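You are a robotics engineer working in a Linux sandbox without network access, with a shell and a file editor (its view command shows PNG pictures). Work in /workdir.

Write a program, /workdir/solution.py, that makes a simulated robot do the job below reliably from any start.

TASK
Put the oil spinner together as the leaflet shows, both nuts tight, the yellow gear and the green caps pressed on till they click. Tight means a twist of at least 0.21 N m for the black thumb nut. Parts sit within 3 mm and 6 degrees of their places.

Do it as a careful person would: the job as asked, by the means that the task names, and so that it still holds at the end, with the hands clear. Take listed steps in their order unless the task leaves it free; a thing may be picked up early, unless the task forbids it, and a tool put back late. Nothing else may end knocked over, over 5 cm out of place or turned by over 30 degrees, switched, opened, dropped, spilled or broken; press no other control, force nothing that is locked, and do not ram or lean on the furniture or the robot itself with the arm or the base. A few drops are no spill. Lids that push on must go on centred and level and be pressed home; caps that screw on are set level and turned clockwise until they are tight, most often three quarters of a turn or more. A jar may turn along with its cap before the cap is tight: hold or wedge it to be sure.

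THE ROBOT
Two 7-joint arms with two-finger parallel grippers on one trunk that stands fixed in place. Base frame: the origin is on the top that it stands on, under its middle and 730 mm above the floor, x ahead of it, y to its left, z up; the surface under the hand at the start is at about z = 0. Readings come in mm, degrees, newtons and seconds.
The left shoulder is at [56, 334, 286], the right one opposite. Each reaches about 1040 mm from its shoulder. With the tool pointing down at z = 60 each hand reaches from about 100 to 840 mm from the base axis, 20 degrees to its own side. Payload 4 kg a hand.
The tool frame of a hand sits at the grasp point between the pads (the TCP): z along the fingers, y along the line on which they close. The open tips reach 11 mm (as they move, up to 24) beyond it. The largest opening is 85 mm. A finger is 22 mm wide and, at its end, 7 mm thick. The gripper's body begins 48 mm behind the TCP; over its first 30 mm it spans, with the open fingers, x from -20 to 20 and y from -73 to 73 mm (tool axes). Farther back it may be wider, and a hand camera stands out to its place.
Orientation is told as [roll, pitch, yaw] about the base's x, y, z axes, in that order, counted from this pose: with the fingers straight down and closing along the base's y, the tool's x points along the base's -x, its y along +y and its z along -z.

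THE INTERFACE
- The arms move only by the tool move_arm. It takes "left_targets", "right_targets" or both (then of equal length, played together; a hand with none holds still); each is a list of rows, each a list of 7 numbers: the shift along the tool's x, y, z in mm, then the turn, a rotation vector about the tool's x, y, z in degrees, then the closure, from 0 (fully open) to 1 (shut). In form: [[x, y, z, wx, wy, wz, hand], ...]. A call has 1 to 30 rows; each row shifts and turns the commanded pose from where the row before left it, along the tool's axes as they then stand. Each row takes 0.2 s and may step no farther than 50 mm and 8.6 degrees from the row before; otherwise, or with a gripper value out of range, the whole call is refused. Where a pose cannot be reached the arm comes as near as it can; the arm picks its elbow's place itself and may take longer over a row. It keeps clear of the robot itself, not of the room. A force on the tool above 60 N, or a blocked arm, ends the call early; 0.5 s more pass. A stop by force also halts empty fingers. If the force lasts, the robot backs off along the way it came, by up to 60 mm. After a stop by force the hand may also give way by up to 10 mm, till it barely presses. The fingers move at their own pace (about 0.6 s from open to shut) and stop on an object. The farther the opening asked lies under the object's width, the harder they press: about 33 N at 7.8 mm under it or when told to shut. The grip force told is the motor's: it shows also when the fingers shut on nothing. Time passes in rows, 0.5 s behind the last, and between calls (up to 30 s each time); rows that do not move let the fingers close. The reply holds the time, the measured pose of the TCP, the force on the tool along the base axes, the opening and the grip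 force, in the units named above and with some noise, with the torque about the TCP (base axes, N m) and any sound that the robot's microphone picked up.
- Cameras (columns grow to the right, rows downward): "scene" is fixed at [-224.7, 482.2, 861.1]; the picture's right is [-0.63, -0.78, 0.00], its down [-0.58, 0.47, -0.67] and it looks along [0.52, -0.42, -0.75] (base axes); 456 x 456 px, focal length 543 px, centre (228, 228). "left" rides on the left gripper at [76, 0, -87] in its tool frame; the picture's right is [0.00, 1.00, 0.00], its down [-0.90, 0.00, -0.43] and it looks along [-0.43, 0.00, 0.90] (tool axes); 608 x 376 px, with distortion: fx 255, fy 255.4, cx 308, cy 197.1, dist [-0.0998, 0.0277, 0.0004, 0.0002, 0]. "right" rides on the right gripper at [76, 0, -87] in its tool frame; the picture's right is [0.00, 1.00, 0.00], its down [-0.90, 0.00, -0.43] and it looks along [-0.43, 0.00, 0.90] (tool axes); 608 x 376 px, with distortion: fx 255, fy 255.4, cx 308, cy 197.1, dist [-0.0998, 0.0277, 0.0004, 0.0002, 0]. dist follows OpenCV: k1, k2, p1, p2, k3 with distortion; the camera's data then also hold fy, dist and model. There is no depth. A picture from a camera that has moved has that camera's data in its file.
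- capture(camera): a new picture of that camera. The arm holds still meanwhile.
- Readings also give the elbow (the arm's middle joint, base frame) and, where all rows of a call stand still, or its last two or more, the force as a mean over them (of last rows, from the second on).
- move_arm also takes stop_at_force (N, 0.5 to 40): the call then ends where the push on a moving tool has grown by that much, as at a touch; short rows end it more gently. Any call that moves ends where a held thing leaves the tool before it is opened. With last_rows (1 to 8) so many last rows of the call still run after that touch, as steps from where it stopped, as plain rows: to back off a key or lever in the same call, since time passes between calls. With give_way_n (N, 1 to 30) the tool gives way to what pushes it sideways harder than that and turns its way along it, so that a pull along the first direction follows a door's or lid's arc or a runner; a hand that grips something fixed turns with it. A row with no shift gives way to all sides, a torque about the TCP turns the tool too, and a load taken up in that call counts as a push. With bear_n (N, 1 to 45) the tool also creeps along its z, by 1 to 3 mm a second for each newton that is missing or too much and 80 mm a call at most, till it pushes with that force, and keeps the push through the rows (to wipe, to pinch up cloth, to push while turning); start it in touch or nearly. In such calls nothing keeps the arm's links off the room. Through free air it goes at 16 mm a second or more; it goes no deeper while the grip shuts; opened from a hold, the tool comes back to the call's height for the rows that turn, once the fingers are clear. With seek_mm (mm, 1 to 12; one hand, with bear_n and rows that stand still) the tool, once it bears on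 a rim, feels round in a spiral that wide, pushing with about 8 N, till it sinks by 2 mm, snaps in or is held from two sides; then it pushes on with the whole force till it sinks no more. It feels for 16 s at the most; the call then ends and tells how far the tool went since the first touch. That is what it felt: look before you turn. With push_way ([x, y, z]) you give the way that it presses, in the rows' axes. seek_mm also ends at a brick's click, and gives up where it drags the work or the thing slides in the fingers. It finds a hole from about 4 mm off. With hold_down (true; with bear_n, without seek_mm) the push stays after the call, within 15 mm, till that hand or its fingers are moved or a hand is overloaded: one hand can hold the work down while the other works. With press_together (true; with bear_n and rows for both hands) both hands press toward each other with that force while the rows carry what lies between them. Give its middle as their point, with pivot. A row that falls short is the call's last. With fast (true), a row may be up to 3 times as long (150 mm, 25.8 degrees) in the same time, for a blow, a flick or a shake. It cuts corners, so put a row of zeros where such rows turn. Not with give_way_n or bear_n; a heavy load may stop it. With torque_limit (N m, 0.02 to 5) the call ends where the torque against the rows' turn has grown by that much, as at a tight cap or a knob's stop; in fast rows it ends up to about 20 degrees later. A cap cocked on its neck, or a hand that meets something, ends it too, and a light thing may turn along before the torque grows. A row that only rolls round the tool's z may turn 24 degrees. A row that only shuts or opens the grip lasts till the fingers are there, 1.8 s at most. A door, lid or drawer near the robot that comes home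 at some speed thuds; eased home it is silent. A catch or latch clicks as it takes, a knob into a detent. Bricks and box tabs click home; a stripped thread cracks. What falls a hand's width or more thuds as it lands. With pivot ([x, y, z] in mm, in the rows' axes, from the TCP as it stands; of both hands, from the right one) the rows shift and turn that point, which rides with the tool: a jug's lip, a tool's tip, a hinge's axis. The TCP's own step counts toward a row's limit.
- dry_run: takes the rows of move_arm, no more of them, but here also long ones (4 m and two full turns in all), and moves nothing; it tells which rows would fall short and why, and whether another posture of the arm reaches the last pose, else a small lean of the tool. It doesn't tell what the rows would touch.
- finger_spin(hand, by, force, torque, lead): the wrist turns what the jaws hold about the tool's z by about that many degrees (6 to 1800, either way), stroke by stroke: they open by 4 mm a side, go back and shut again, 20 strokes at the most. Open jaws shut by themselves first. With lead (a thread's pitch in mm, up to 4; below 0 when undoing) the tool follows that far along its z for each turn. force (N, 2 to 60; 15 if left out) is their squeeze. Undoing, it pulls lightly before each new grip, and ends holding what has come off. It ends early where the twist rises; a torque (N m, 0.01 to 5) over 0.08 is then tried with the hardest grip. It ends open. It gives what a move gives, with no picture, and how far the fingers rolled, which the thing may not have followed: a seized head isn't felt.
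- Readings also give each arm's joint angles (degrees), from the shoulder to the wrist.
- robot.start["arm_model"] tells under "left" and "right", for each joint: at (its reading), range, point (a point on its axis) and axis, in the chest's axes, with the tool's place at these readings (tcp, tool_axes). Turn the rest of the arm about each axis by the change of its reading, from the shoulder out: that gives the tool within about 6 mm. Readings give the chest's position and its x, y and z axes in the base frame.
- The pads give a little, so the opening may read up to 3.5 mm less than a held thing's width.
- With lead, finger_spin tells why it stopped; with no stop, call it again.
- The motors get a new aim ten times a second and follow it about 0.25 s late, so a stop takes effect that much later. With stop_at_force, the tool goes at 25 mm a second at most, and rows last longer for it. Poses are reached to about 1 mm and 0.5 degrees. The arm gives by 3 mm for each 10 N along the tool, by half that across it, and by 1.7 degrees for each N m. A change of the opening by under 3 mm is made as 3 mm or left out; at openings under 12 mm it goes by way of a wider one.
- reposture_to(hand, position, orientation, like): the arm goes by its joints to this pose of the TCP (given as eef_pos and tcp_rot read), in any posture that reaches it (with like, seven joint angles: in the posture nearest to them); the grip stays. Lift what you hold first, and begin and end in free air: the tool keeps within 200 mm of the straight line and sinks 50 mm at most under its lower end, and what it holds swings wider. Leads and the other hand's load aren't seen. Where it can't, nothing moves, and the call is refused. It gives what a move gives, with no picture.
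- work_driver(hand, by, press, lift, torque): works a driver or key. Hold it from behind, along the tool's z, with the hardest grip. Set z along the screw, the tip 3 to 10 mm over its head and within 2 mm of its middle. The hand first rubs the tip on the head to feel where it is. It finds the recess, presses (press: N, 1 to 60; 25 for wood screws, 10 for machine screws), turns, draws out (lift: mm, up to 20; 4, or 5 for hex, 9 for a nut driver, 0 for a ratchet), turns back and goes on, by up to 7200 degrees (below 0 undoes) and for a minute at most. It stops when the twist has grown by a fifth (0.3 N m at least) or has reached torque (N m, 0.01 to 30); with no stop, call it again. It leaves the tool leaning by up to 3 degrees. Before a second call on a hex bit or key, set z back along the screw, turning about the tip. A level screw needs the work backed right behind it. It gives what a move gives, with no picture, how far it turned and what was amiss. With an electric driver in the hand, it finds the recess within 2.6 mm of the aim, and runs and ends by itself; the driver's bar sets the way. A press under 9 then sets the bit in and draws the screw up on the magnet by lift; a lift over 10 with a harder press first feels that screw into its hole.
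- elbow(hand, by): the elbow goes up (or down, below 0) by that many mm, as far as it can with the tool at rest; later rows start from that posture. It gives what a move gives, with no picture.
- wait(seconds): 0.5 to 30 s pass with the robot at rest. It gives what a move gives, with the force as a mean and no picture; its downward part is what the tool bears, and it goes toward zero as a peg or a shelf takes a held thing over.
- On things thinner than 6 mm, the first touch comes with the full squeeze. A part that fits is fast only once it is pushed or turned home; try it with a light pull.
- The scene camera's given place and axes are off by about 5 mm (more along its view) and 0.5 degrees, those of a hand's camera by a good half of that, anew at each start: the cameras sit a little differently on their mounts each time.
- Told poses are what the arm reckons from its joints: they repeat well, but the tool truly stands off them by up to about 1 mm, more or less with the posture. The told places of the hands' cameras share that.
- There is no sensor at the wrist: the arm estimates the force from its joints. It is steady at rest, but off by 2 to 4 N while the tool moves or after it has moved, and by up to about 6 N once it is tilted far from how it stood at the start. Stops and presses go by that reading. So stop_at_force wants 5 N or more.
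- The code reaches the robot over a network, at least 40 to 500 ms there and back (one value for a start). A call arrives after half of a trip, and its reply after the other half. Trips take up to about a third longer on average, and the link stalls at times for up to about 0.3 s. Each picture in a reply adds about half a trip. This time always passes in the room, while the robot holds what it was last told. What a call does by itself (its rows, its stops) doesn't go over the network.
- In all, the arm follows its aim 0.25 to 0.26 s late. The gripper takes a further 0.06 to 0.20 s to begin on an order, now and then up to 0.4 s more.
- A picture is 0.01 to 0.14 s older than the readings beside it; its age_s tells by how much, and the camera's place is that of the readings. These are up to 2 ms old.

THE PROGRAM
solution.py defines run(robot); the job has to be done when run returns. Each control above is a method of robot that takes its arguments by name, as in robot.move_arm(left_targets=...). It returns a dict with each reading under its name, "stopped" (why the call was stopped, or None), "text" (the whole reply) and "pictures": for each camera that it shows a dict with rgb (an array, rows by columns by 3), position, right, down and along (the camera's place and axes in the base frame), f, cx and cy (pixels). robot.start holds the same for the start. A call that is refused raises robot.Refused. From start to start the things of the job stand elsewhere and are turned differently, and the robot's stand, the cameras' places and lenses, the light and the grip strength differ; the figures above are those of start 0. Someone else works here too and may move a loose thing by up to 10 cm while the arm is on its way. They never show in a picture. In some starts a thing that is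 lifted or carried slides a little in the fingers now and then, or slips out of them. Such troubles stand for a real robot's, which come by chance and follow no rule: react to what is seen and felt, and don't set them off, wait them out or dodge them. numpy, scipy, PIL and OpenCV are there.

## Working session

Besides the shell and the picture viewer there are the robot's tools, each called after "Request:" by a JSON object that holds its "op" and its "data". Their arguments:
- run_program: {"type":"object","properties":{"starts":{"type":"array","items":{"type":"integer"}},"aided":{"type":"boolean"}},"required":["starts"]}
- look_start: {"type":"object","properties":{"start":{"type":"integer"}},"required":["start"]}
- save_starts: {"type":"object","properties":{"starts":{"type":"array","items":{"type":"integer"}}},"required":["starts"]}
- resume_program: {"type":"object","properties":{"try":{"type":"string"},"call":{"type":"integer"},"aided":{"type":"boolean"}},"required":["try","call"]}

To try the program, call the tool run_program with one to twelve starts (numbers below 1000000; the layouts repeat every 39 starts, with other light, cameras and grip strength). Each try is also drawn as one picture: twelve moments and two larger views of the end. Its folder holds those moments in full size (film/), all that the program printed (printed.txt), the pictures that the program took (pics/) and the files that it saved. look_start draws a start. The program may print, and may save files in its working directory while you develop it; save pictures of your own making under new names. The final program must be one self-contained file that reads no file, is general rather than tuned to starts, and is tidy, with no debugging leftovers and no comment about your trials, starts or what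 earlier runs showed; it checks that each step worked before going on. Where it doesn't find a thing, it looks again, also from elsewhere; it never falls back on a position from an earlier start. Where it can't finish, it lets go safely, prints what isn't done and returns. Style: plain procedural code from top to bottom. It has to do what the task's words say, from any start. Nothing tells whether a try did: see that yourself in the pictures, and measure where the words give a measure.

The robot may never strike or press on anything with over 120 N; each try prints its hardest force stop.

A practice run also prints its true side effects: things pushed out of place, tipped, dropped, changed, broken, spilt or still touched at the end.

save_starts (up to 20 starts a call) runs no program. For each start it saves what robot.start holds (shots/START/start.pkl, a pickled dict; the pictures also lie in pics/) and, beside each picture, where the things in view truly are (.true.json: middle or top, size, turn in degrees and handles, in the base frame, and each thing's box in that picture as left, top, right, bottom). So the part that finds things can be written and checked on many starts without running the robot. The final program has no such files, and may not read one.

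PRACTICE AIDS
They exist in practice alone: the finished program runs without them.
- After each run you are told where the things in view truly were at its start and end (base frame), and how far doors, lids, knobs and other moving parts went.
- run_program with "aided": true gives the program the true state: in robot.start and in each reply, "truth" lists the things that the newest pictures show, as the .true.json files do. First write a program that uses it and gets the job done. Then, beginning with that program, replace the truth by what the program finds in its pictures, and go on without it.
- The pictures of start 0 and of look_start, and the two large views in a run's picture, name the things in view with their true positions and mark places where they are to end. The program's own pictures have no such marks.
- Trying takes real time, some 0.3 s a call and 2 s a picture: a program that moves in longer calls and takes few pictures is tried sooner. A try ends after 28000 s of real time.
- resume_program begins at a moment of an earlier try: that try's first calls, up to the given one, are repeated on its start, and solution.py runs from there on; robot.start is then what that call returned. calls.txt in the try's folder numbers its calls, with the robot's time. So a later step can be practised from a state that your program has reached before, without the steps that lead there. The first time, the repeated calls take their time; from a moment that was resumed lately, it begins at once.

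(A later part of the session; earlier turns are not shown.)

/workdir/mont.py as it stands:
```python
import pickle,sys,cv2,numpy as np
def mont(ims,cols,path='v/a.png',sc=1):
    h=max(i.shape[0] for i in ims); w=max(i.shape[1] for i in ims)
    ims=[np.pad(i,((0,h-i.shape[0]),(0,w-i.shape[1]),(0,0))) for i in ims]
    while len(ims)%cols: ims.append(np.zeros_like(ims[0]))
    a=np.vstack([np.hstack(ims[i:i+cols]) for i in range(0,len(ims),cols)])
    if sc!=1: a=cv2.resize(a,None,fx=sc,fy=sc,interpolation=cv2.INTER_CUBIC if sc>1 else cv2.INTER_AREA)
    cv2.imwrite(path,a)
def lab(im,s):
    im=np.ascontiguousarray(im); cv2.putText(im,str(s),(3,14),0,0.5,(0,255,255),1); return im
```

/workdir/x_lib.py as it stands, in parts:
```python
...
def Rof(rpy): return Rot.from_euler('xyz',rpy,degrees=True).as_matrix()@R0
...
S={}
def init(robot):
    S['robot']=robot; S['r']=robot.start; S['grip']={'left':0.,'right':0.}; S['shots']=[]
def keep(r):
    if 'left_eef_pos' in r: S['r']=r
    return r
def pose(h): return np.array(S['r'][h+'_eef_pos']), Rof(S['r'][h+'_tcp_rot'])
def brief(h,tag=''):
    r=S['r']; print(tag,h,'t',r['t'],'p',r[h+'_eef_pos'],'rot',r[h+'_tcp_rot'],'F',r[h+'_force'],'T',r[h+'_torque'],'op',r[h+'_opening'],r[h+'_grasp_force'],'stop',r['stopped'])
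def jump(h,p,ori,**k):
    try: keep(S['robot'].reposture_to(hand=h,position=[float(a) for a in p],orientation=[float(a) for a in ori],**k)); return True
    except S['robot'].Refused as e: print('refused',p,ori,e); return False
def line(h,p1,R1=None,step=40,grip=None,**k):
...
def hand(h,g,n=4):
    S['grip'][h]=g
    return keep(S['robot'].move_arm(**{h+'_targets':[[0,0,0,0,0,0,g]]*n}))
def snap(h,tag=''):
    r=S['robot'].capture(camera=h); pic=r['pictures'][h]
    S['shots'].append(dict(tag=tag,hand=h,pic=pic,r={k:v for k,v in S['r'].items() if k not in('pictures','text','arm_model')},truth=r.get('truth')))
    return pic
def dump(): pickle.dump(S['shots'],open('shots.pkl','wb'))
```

View /workdir/v/a.png

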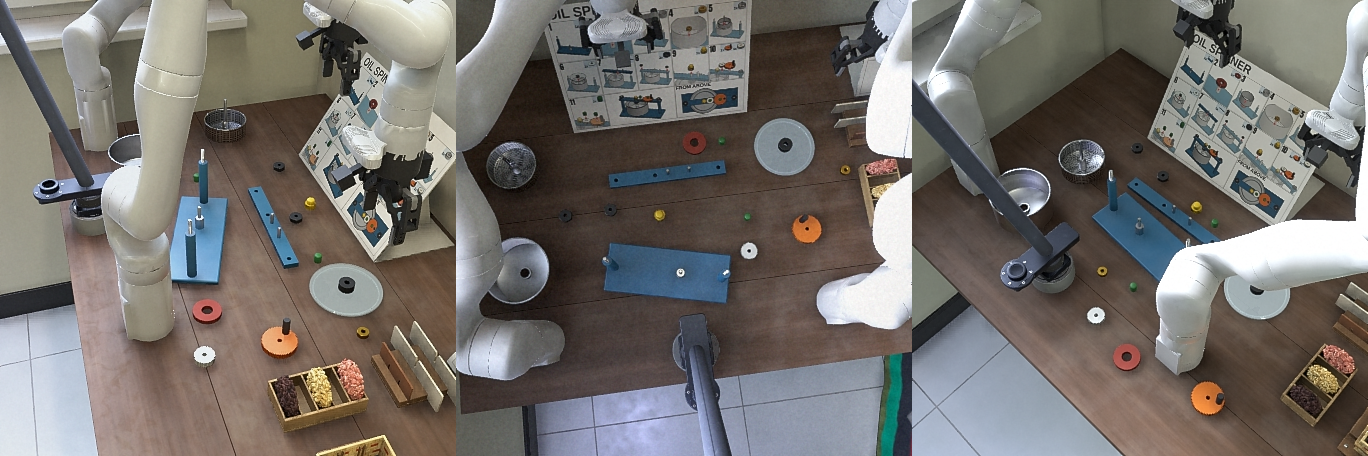

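```bash
cd /workdir && cat > t1.py <<'E'
from x_lib import *
from mont import *
np.set_printoptions(suppress=True,precision=2,linewidth=150)
M={'left':[],'right':[]}
for i in range(39):
    p=pickle.load(open(f'shots/{i}/start.pkl','rb'))
    for h in M:
        R=Rof(p[h+'_tcp_rot']); c=p['pictures'][h]
        C=R.T@np.array([c['right'],c['down'],c['along']]).T
        C0=np.array([[0,1,0],[-.903,0,-.4296],[-.4296,0,.903]]).T
        M[h].append([*(R.T@(c['position']-p[h+'_eef_pos'])),*Rot.from_matrix(C0.T@C).as_rotvec(degrees=True)])
for h in M: print(h,np.mean(M[h],0),np.std(M[h],0)); print(np.array(M[h][:4]))
ims=[]
for i in range(8):
    im=cv2.imread(f'shots/{i}/pics/000_right.png')[215:,120:500]; ims.append(lab(im,i))
mont(ims,4)
# zero-pose geometry
for i,h in [(0,'left'),(0,'right'),(5,'left'),(9,'right')]:
    m=pickle.load(open(f'shots/{i}/start.pkl','rb'))['arm_model'][h]
    P=np.array(m['point']+[m['tcp']]);A=np.array(m['axis']);T=np.array(m['tool_axes']).T
    for j in range(7):
        R=Rot.from_rotvec(-A[j]*m['at'][j],degrees=True).as_matrix()
        P[j+1:]=(P[j+1:]-P[j])@R.T+P[j]; A[j+1:]=A[j+1:]@R.T; T=R@T
    print(h,P.round(1).tolist(),A.round(2).tolist(),T.round(2).tolist())
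E
python3 t1.py
```

```text
left [ 76.25   0.02 -87.07  -0.04   0.02  -0.  ] [0.49 0.49 0.25 0.06 0.05 0.06]
[[ 75.85  -0.57 -87.53   0.06   0.08   0.09]
 [ 75.6   -0.3  -87.1   -0.02   0.05  -0.06]
 [ 76.65  -0.57 -86.93  -0.18   0.05  -0.01]
 [ 76.55   0.55 -87.13  -0.07   0.01  -0.05]]
right [ 76.36   0.02 -84.77  -0.04   0.01  -0.  ] [0.21 0.25 0.31 0.05 0.05 0.07]
[[ 76.5    0.25 -84.4    0.03   0.07   0.02]
 [ 76.35  -0.03 -84.93   0.01   0.05  -0.07]
 [ 75.8   -0.27 -84.8   -0.14   0.06   0.01]
 [ 76.75  -0.4  -84.93  -0.09   0.01  -0.06]]
left [[60.0, 330.0, -128.3], [60.0, 335.4, 0.0], [59.9, 341.7, 210.4], [59.9, 335.4, 420.9], [60.0, 329.1, 629.2], [60.0, 328.9, 735.2], [60.0, 328.8, 902.7], [60.0, 328.7, 1044.7]] [[0.0, 0.0, -1.0], [0.0, 1.0, 0.0], [0.0, 0.0, 1.0], [0.0, 1.0, -0.0], [0.0, 0.0, 1.0], [0.0, 1.0, -0.0], [0.0, 0.0, 1.0]] [[-1.0, -0.0, 0.0], [0.0, -1.0, 0.0], [0.0, 0.0, 1.0]]
right [[60.0, -330.0, -128.3], [60.0, -335.4, 0.0], [60.0, -341.8, 210.4], [60.0, -335.3, 420.8], [60.0, -329.0, 629.2], [60.0, -328.9, 735.2], [60.0, -328.6, 902.6], [60.0, -328.6, 1044.7]] [[0.0, 0.0, 1.0], [-0.0, 1.0, 0.0], [-0.0, -0.0, -1.0], [-0.0, 1.0, -0.0], [-0.0, -0.0, -1.0], [-0.0, 1.0, -0.0], [0.0, 0.0, -1.0]] [[-1.0, -0.0, -0.0], [0.0, -1.0, -0.0], [-0.0, -0.0, 1.0]]
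left [[60.0, 330.0, -128.3], [60.0, 335.3, 0.0], [60.0, 341.7, 210.4], [60.0, 335.4, 420.8], [60.0, 329.0, 629.2], [60.0, 328.9, 735.2], [60.1, 328.8, 902.7], [60.1, 328.8, 1044.7]] [[0.0, 0.0, -1.0], [0.0, 1.0, 0.0], [-0.0, 0.0, 1.0], [0.0, 1.0, -0.0], [0.0, 0.0, 1.0], [0.0, 1.0, -0.0], [-0.0, 0.0, 1.0]] [[-1.0, -0.0, -0.0], [0.0, -1.0, 0.0], [-0.0, 0.0, 1.0]]
right [[60.0, -330.0, -128.3], [60.0, -335.3, 0.0], [60.0, -341.7, 210.4], [60.0, -335.3, 420.8], [59.9, -329.0, 629.1], [59.9, -328.9, 735.1], [59.9, -328.7, 902.6], [60.0, -328.7, 1044.6]] [[0.0, 0.0, 1.0], [0.0, 1.0, 0.0], [0.0, 0.0, -1.0], [-0.0, 1.0, 0.0], [0.0, 0.0, -1.0], [-0.0, 1.0, 0.0], [-0.0, 0.0, -1.0]] [[-1.0, -0.0, 0.0], [0.0, -1.0, -0.0], [0.0, -0.0, 1.0]]
```

View /workdir/v/a.png

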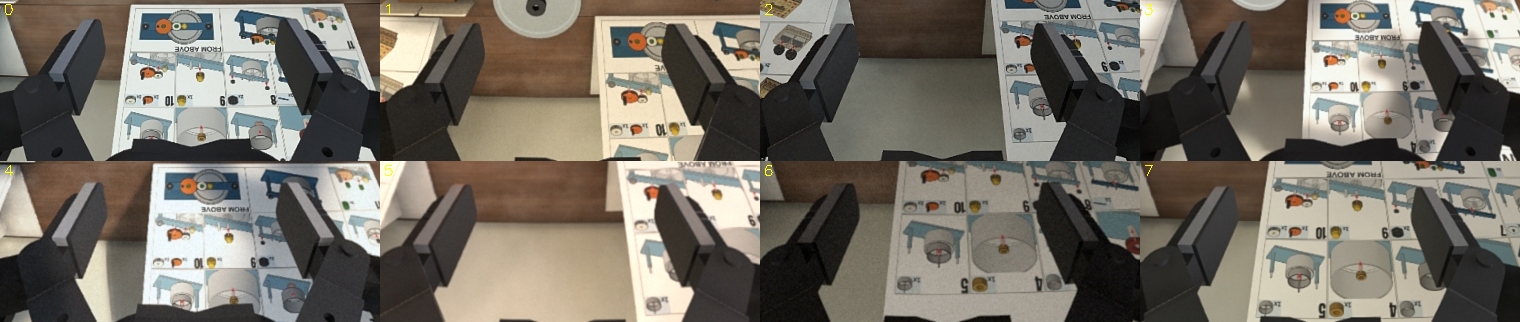

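```bash
cd /workdir && cat > t1.py <<'E'
from x_lib import *
np.set_printoptions(suppress=True,precision=2,linewidth=150)
for s in pickle.load(open('runs/004_start0/shots.pkl','rb'))[::2]:
    h=s['hand'];p=s['r'];c=s['pic']
    R=Rof(p[h+'_tcp_rot'])
    C=R.T@np.array([c['right'],c['down'],c['along']]).T
    C0=np.array([[0,1,0],[-.903,0,-.4296],[-.4296,0,.903]]).T
    print(h,s['tag'],R.T@(c['position']-p[h+'_eef_pos']),Rot.from_matrix(C0.T@C).as_rotvec(degrees=True),p[h+'_tcp_rot'],c['age_s'],np.round(p[h+'_joint angles']))
E
python3 t1.py
```

```text
right lid [ 75.86  -0.12 -84.7 ] [-0.   -0.01  0.08] [0.1, -0.3, 0.1] 0.031 [-10.  30. -20. 110.  14.  42. 162.]
right pad [ 76.14   0.18 -84.5 ] [0.02 0.06 0.01] [0.1, 0.3, 0.1] 0.019 [-14.  59. -86. 145.  74.  62.  54.]
right bush [ 76.55  -0.07 -84.83] [0.03 0.14 0.04] [0.0, -0.1, 0.1] 0.036 [ 14.  52. -66. 136.  75.  49.  44.]
right cap [ 76.41  -0.41 -84.27] [-0.    0.1   0.08] [-0.1, -0.2, 0.4] 0.024 [ -8.  71. -76.  93.  72.  75.  99.]
right bridge [ 76.4    0.19 -84.8 ] [0.03 0.12 0.08] [-0.1, 0.0, -0.2] 0.029 [  9.  65. -76.  96.  66.  75.  81.]
right base [ 75.98  -0.11 -84.54] [-0.03  0.08  0.06] [0.0, 0.2, 60.3] 0.042 [ 15.  63. -94.  89.  62.  94. 134.]
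right spindle [ 76.35  -0.06 -84.53] [0.06 0.09 0.03] [-0.2, -0.1, 0.1] 0.047 [ 17.  62. -75. 100.  64.  72.  71.]
right white [ 76.29   0.05 -84.37] [-0.12  0.01  0.07] [-0.1, 0.4, 90.0] 0.046 [ 35.  71. -80. 114.  76.  74. 125.]
left basket [ 76.5   -0.58 -86.7 ] [-0.08  0.1   0.08] [-0.1, 0.0, 59.9] 0.043 [-44.  48. -62.  97.  47.  64.  88.]
left tub [ 76.29  -0.77 -87.23] [-0.04  0.05  0.05] [-0.2, -0.1, 60.1] 0.047 [-54.  25. -64. 135.  37.  40.  81.]
```

```bash
cd /workdir && cat > cam.py <<'E'
import numpy as np, cv2
def proj(pic,P):
    P=np.asarray(P,float); d=P-pic['position']
    x=d@pic['right']; y=d@pic['down']; z=d@pic['along']; x=x/z; y=y/z
    if 'dist' in pic:
        k1,k2,p1,p2,k3=pic['dist']; r2=x*x+y*y; s=1+k1*r2+k2*r2*r2
        x,y=x*s+2*p1*x*y+p2*(r2+2*x*x),y*s+p1*(r2+2*y*y)+2*p2*x*y
    return np.stack([pic['f']*x+pic['cx'],pic.get('fy',pic['f'])*y+pic['cy']],-1)
def rect(pic,o,a,b,ra,rb,sc,grid=10):
    A,B=np.meshgrid(np.arange(ra[0],ra[1],1/sc),np.arange(rb[1],rb[0],-1/sc))
    uv=proj(pic,np.array(o,float)+A[...,None]*np.array(a,float)+B[...,None]*np.array(b,float)).astype(np.float32)
    im=cv2.remap(pic['rgb'][...,::-1].copy(),uv[...,0],uv[...,1],cv2.INTER_CUBIC)
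    if grid:
        for x in range(int(np.ceil(ra[0]/grid))*grid,int(ra[1]),grid):
            u=int((x-ra[0])*sc); im[::4,u]=(0,255,255); cv2.putText(im,str(x),(u+1,10),0,0.35,(255,0,255))
        for y in range(int(np.ceil(rb[0]/grid))*grid,int(rb[1]),grid):
            v=min(int((rb[1]-y)*sc),len(im)-1); im[v,::4]=(0,255,255); cv2.putText(im,str(y),(1,v-1),0,0.35,(255,0,255))
    return im
def side(pic,c,w,z0,z1,sc,grid=10):
    d=np.array([c[0],c[1],0.])-pic['position']; d[2]=0; d/=np.linalg.norm(d)
    return rect(pic,[c[0],c[1],0],[d[1],-d[0],0],[0,0,1],(-w,w),(z0,z1),sc,grid)
E
cat > t1.py <<'E'
from cam import *; from mont import *
A=pickle.load(open('runs/004_start0/shots.pkl','rb')); B=pickle.load(open('runs/005_start0/shots.pkl','rb'))
ims=[side(B[0]['pic'],(311.5,54),25,-5,75,6),side(B[2]['pic'],(492,63),25,-20,60,6),side(B[3]['pic'],(200,-327),40,-20,60,6),side(B[6]['pic'],(452,196),25,-20,60,6)]
top=np.hstack(ims)
b=rect(A[8]['pic'],[409,18,12],[0,1,0],[-1,0,0],(-145,145),(-25,25),4.76)
b2=rect(A[9]['pic'],[312,24,12],[-.0175,1,0],[-1,-.0175,0],(-145,145),(-62,62),4.76)
w=top.shape[1]; cv2.imwrite('v/a.png',np.vstack([top,b[:,:w],b2[:,:w]]))
E
python3 t1.py
```

```text
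(no output)
```

View /workdir/v/a.png

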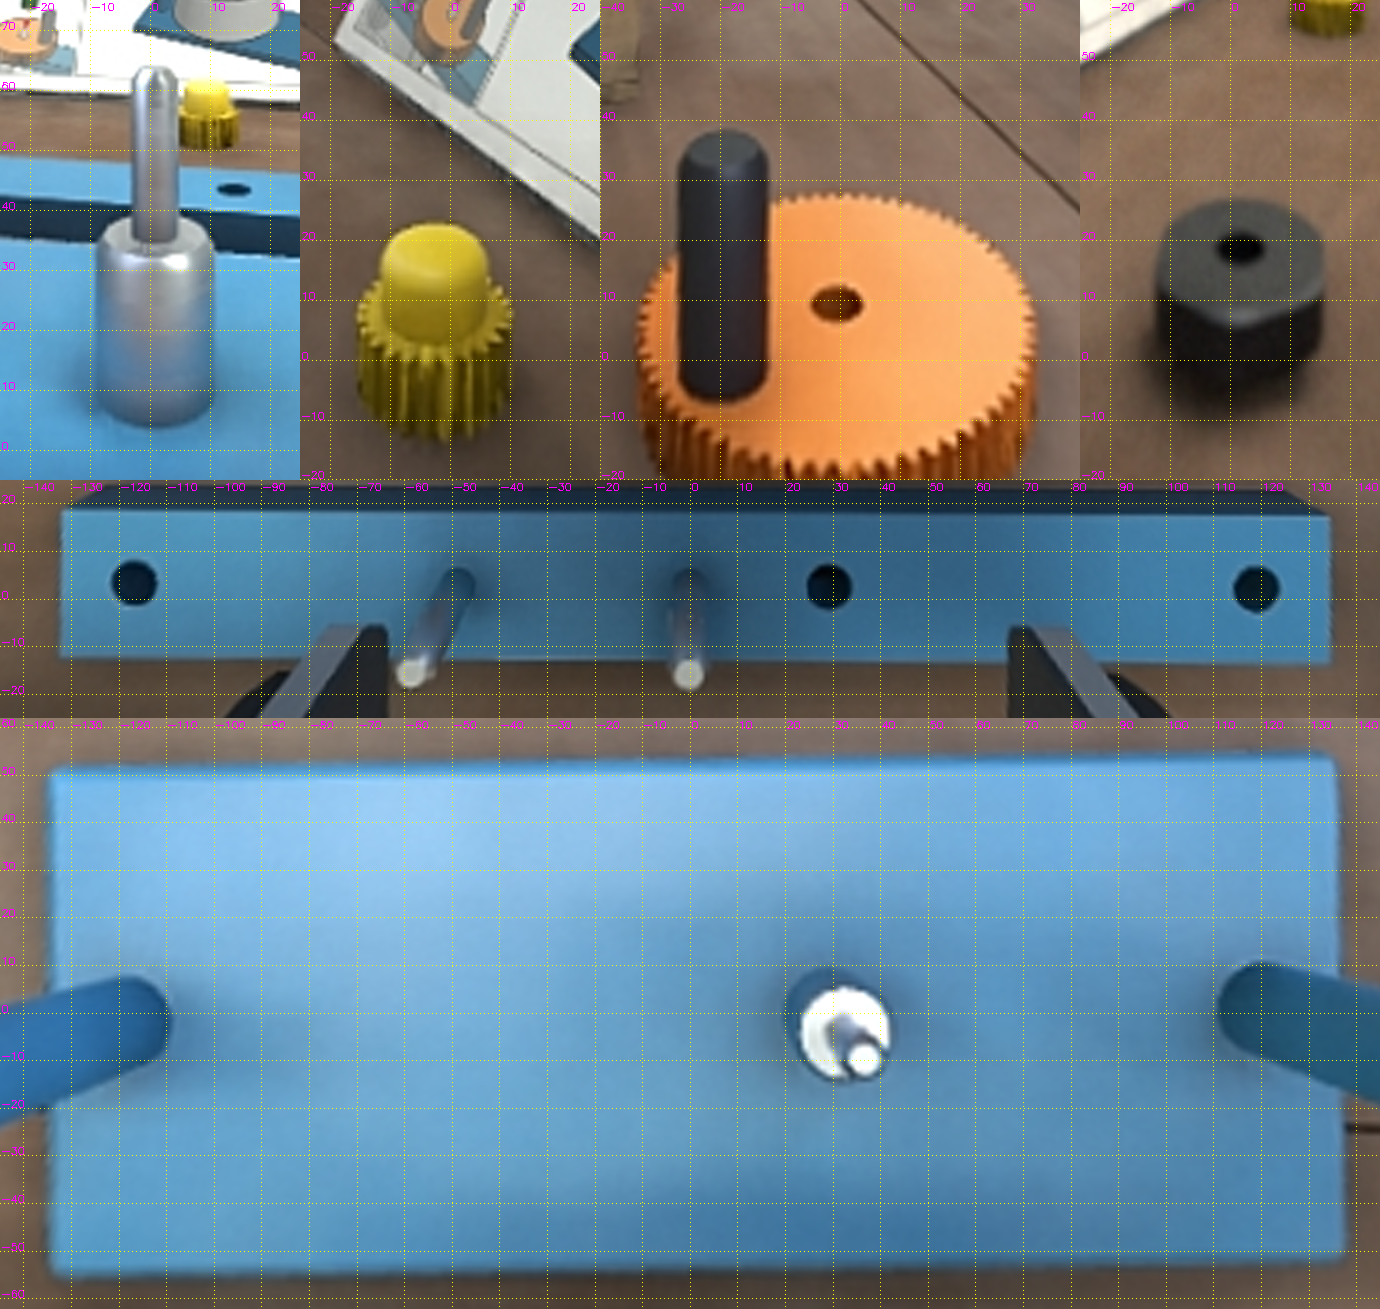

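```bash
cd /workdir && cat > x1.py <<'E'
import time
def run(robot):
    init(robot)
    def pj(h,t=''):
        r=S['r']; print(t,r['t'],r[h+'_eef_pos'],r[h+'_tcp_rot'],np.round(r[h+'_joint angles']).astype(int).tolist(),np.round(r[h+'_elbow']).astype(int).tolist(),r['stopped'])
    t0=time.time()
    h='left'
    jump(h,[400,330,300],[0,0,0],like=[0,10,0,90,0,80,180-10]); pj(h,'like')
    jump(h,[400,330,300],[0,0,90],like=[0,10,0,90,0,80,90]); pj(h,'like')
    h='right'
    jump(h,[400,-330,300],[0,0,-90],like=[0,10,0,90,0,80,90]); pj(h,'like')
    h='left'
    for p in [[450,330,300],[450,330,150],[450,100,250],[600,200,300],[300,400,300],[300,400,150],[400,330,300]]:
        line(h,p); pj(h)
    keep(robot.wait(seconds=0.5)); pj(h,'wait')
    keep(robot.wait(seconds=2)); pj(h,'wait')
    hand(h,0,20); pj(h,'still')
    keep(robot.elbow(hand=h,by=200)); pj(h,'elbow')
    for i in range(3):
        line(h,pose(h)[0]+[0.3,0,0]); pj(h,'tiny')
    h='right'
    for p in [[450,-330,300],[450,-330,150],[450,-100,250],[300,50,250],[400,-330,300]]:
        line(h,p); pj(h)
    print(robot.dry_run(right_targets=[[0,-300,0,0,0,0,0],[-330,0,0,0,0,0,0],[0,0,200,0,0,0,0]]))
    for g in [0.2,0.4,0.6,0.8,0.9,1.0]:
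        hand(h,g); print(g,S['r'][h+'_opening'],S['r'][h+'_grasp_force'],S['r']['t'])
    print(time.time()-t0)
E
cat x_lib.py x1.py > solution.py
```

```text
(no output)
```

Request:
{"op": "run_program", "data": {"starts": [3]}}

```text
start 3: the program ran to its end; ended at 70 s after 29 calls; force stops 0; side effects: none; picture: runs/006_start3/film.png
truly, at the start (base frame, mm): spinner base middle [309.0, 195.0, 77.0], turned -89.0 degrees; red rubber pad middle [167.0, -165.0, 5.0], turned -90.0 degrees; steel tub middle [233.0, 522.0, 37.0], turned -87.0 degrees; brass bush middle [109.0, 16.0, 5.0], turned 54.0 degrees; sieve basket middle [418.0, 503.0, 50.0], turned -124.0 degrees; clear lid middle [499.0, -101.0, 13.0], turned 168.0 degrees; blue gear bridge middle [420.0, 212.0, 19.0], turned -90.0 degrees; white gear middle [203.0, -13.0, 6.0], turned 74.0 degrees; orange crank wheel middle [314.0, -31.0, 23.0], turned -178.0 degrees; small yellow gear middle [451.0, 40.0, 12.0], turned -44.0 degrees; black thumb nut middle [193.0, 401.0, 8.0], turned 116.0 degrees; black thumb nut middle [486.0, 363.0, 8.0], turned 24.0 degrees; green axle cap middle [175.0, 216.0, 9.0], turned 175.0 degrees; green axle cap middle [161.0, 131.0, 9.0], turned -15.0 degrees; leaflet middle [634.0, 210.0, 133.0], turned -90.0 degrees
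truly, at the end (base frame, mm): spinner base middle [309.0, 195.0, 77.0], turned -89.0 degrees; red rubber pad middle [167.0, -165.0, 5.0], turned -90.0 degrees; steel tub middle [233.0, 522.0, 37.0], turned -87.0 degrees; brass bush middle [109.0, 16.0, 5.0], turned 54.0 degrees; sieve basket middle [418.0, 503.0, 50.0], turned -124.0 degrees; clear lid middle [499.0, -101.0, 13.0], turned 168.0 degrees; blue gear bridge middle [420.0, 212.0, 19.0], turned -90.0 degrees; white gear middle [203.0, -13.0, 6.0], turned 74.0 degrees; orange crank wheel middle [314.0, -31.0, 23.0], turned -178.0 degrees; small yellow gear middle [451.0, 40.0, 12.0], turned -44.0 degrees; black thumb nut middle [193.0, 401.0, 8.0], turned 116.0 degrees; black thumb nut middle [486.0, 363.0, 8.0], turned 24.0 degrees; green axle cap middle [175.0, 216.0, 9.0], turned 175.0 degrees; green axle cap middle [161.0, 131.0, 9.0], turned -15.0 degrees; pink fried cracker middle [346.0, -280.0, 38.0], turned -90.0 degrees; short brown divider middle [432.0, -280.0, 27.0], turned -90.0 degrees
 102, 0, 72, 90] [101, 337, 705] None
like 24.6 [400.1, -330.7, 299.6] [0.1, 0.0, -89.9] [0, 5, 0, 102, 0, 72, 90] [100, -336, 705] None
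 25.6 [450.0, 329.6, 299.4] [0.1, -0.1, 90.1] [-2, 12, -2, 94, 1, 74, 89] [149, 338, 697] None
 27.0 [450.1, 329.0, 150.1] [0.1, -0.1, 90.2] [-2, 23, -2, 110, 2, 47, 88] [221, 341, 674] None
 29.2 [448.6, 100.5, 250.8] [0.0, -0.1, 90.1] [25, 23, -8, 89, 4, 69, 56] [209, 268, 675] None
 30.8 [600.7, 200.8, 300.2] [0.1, 0.1, 90.2] [11, 35, -4, 58, 2, 86, 75] [300, 288, 629] None
 33.6 [299.9, 400.5, 299.0] [-0.1, -0.1, 90.2] [-12, -7, 4, 114, 1, 72, 106] [9, 325, 704] None
 35.0 [299.7, 399.3, 150.3] [0.2, -0.1, 90.1] [-12, 7, 5, 134, -1, 39, 107] [109, 346, 703] None
 37.4 [400.1, 331.4, 300.9] [0.0, -0.1, 90.2] [-2, 6, -2, 102, 0, 72, 90] [100, 337, 705] None
wait 38.6 [400.1, 331.3, 300.9] [0.0, -0.1, 90.2] [-2, 6, -2, 102, 0, 72, 90] [100, 337, 705] None
wait 41.2 [400.1, 331.3, 300.9] [0.0, -0.1, 90.2] [-2, 6, -2, 102, 0, 72, 90] [100, 337, 705] None
still 46.5 [399.5, 330.5, 300.6] [0.0, -0.1, 90.2] [-2, 5, -2, 102, 0, 72, 90] [100, 336, 705] None
elbow 47.5 [399.5, 330.6, 300.6] [0.0, -0.1, 90.2] [-2, 5, -2, 102, 0, 72, 90] [100, 336, 705] None
tiny 48.3 [399.5, 330.6, 300.6] [0.0, -0.1, 90.2] [-2, 5, -2, 102, 0, 72, 90] [100, 336, 705] None
tiny 49.1 [400.6, 330.6, 300.6] [0.0, -0.1, 90.2] [-2, 6, -2, 102, 0, 73, 90] [101, 337, 705] None
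tiny 49.9 [400.2, 330.5, 300.8] [0.0, -0.1, 90.2] [-2, 6, -2, 102, 0, 72, 90] [100, 337, 705] None
 50.9 [449.8, -329.5, 300.4] [-0.1, 0.0, -89.8] [0, 12, 0, 94, 0, 74, 90] [148, -336, 697] None
 52.4 [449.9, -330.2, 149.7] [-0.1, 0.0, -89.8] [-1, 23, -1, 111, 0, 47, 90] [221, -337, 674] None
 54.5 [450.5, -99.1, 249.9] [0.1, -0.1, -89.8] [26, 23, -7, 89, 3, 69, 57] [208, -264, 674] None
 56.5 [300.5, 49.8, 251.2] [0.1, 0.0, -89.8] [49, 23, -12, 89, 5, 68, 28] [169, -213, 675] None
 59.2 [398.9, -331.3, 299.2] [0.0, 0.1, -89.9] [5, 5, 6, 103, -1, 72, 91] [100, -332, 705] None
{'stopped': None, 'text': "right hand would fall short: row 1, 2, 3 (row 1: the arm would meet the robot's body; short by 69.0 mm and 0.0 degrees; another posture of the arm reaches the last pose)", 'right hand would fall short': "row 1, 2, 3 (row 1: the arm would meet the robot's body; short by 69.0 mm and 0.0 degrees; another posture of the arm reaches the last pose)", 'pictures': {}}
0.2 68.3 0.0 61.2
0.4 51.2 0.0 63.0
0.6 34.3 0.2 65.2
0.8 17.2 0.0 66.8
0.9 8.3 0.1 68.5
1.0 0.0 25.5 70.1
19.217430591583252
```

```bash
cd /workdir && cat > x1.py <<'E'
def run(robot):
    init(robot)
    jump('left',[420,400,330],[0,0,90],like=[0,10,0,90,0,80,90])
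    jump('right',[420,-150,400],[0,-64.5,90])
    line('left',[420,200,330],Rof([0,0,90]))
    for g in (0,0.6,0.9):
        hand('left',g); snap('right',(pose('left'),S['r']['left_opening']))
    line('left',[420,200,330],Rof([0,0,180]))
    snap('right',(pose('left'),S['r']['left_opening']))
    h='left'
    line(h,[400,350,330],Rof([0,0,90])); line(h,[330,400,200]); line(h,[330,400,40])
    for g in (0.3,0.6,0.8,1.0):
        hand(h,g)
        line(h,[330,400,12],step=2,stop_at_force=6); brief(h,'touch')
        keep(robot.wait(seconds=0.5)); brief(h,'rest')
        line(h,[330,400,36])
    line(h,[330,400,250])
    dump()
E
cat x_lib.py x1.py > solution.py
```

```text
(no output)
```

Request:
{"op": "run_program", "data": {"starts": [3]}}

```text
start 3: the program ran to its end; ended at 67 s after 31 calls; force stops 0; side effects: none; picture: runs/007_start3/film.png
truly, at the start (base frame, mm): spinner base middle [309.0, 195.0, 77.0], turned -89.0 degrees; red rubber pad middle [167.0, -165.0, 5.0], turned -90.0 degrees; steel tub middle [233.0, 522.0, 37.0], turned -87.0 degrees; brass bush middle [109.0, 16.0, 5.0], turned 54.0 degrees; sieve basket middle [418.0, 503.0, 50.0], turned -124.0 degrees; clear lid middle [499.0, -101.0, 13.0], turned 168.0 degrees; blue gear bridge middle [420.0, 212.0, 19.0], turned -90.0 degrees; white gear middle [203.0, -13.0, 6.0], turned 74.0 degrees; orange crank wheel middle [314.0, -31.0, 23.0], turned -178.0 degrees; small yellow gear middle [451.0, 40.0, 12.0], turned -44.0 degrees; black thumb nut middle [193.0, 401.0, 8.0], turned 116.0 degrees; black thumb nut middle [486.0, 363.0, 8.0], turned 24.0 degrees; green axle cap middle [175.0, 216.0, 9.0], turned 175.0 degrees; green axle cap middle [161.0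, 131.0, 9.0], turned -15.0 degrees; leaflet middle [634.0, 210.0, 133.0], turned -90.0 degrees
truly, at the end (base frame, mm): spinner base middle [309.0, 195.0, 77.0], turned -89.0 degrees; red rubber pad middle [167.0, -165.0, 5.0], turned -90.0 degrees; steel tub middle [233.0, 522.0, 37.0], turned -87.0 degrees; brass bush middle [109.0, 16.0, 5.0], turned 54.0 degrees; sieve basket middle [418.0, 503.0, 50.0], turned -124.0 degrees; clear lid middle [499.0, -101.0, 13.0], turned 168.0 degrees; blue gear bridge middle [420.0, 212.0, 19.0], turned -90.0 degrees; white gear middle [203.0, -13.0, 6.0], turned 74.0 degrees; orange crank wheel middle [314.0, -31.0, 23.0], turned -178.0 degrees; small yellow gear middle [451.0, 40.0, 12.0], turned -44.0 degrees; black thumb nut middle [193.0, 401.0, 8.0], turned 116.0 degrees; black thumb nut middle [486.0, 363.0, 8.0], turned 24.0 degrees; green axle cap middle [175.0, 216.0, 9.0], turned 175.0 degrees; green axle cap middle [161.0, 131.0, 9.0], turned -15.0 degrees; leaflet middle [634.0, 210.0, 133.0], turned -90.0 degrees; pink fried cracker middle [346.0, -280.0, 38.0], turned -90.0 degrees
touch left t 45.3 p [330.7, 400.4, 19.8] rot [0.0, -0.1, 90.1] F [-2.0, -0.7, -1.0] T [0.13, -0.22, -0.08] op 59.7 0.0 stop stopped in row 14 (left hand): the force on the tool changed by as much as was asked; the commanded pose now lies on the row's line, as far along as the tool got
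rest left t 46.6 p [331.0, 400.4, 19.9] rot [0.0, -0.1, 90.1] F [-2.0, -0.7, -1.4] T [0.11, -0.19, -0.08] op 59.7 0.1 stop None
touch left t 51.5 p [329.2, 400.1, 23.8] rot [0.0, -0.1, 90.0] F [-0.3, -1.2, -0.4] T [0.18, -0.16, -0.07] op 34.3 0.1 stop stopped in row 8 (left hand): the force on the tool changed by as much as was asked; the commanded pose now lies on the row's line, as far along as the tool got
rest left t 52.6 p [329.6, 400.1, 23.7] rot [0.0, -0.1, 90.0] F [-0.1, -1.1, -0.3] T [0.14, -0.2, -0.04] op 34.3 0.3 stop None
touch left t 57.3 p [329.6, 399.9, 24.9] rot [-0.1, -0.1, 90.0] F [-2.9, -2.2, 0.2] T [0.28, -0.42, 0.02] op 16.3 0.2 stop stopped in row 8 (left hand): the force on the tool changed by as much as was asked; the commanded pose now lies on the row's line, as far along as the tool got
rest left t 58.4 p [329.6, 399.8, 24.9] rot [-0.1, -0.1, 90.0] F [-2.9, -2.3, 0.1] T [0.28, -0.41, 0.01] op 16.3 0.0 stop None
touch left t 63.1 p [330.6, 399.6, 24.8] rot [0.3, -0.4, 90.0] F [-1.8, -3.2, 0.1] T [0.4, -0.38, -0.18] op 0.0 25.2 stop stopped in row 8 (left hand): the force on the tool changed by as much as was asked; the commanded pose now lies on the row's line, as far along as the tool got
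rest left t 64.3 p [330.5, 399.6, 24.8] rot [0.3, -0.4, 90.0] F [-2.0, -3.4, -0.1] T [0.42, -0.39, -0.18] op 0.0 25.1 stop None
```

```bash
cd /workdir && cat > t1.py <<'E'
from cam import *; from mont import *
A=pickle.load(open('runs/007_start3/shots.pkl','rb'))
ims=[]
for i,s in enumerate(A):
    (p,R),w=s['tag']
    ims.append(rect(s['pic'],p,R[:,1] if i<3 else R[:,0],-R[:,2],(-85,85) if i<3 else (-60,130),(-35,220),2.1,20))
mont(ims,4)
E
python3 t1.py
```

```text
(no output)
```

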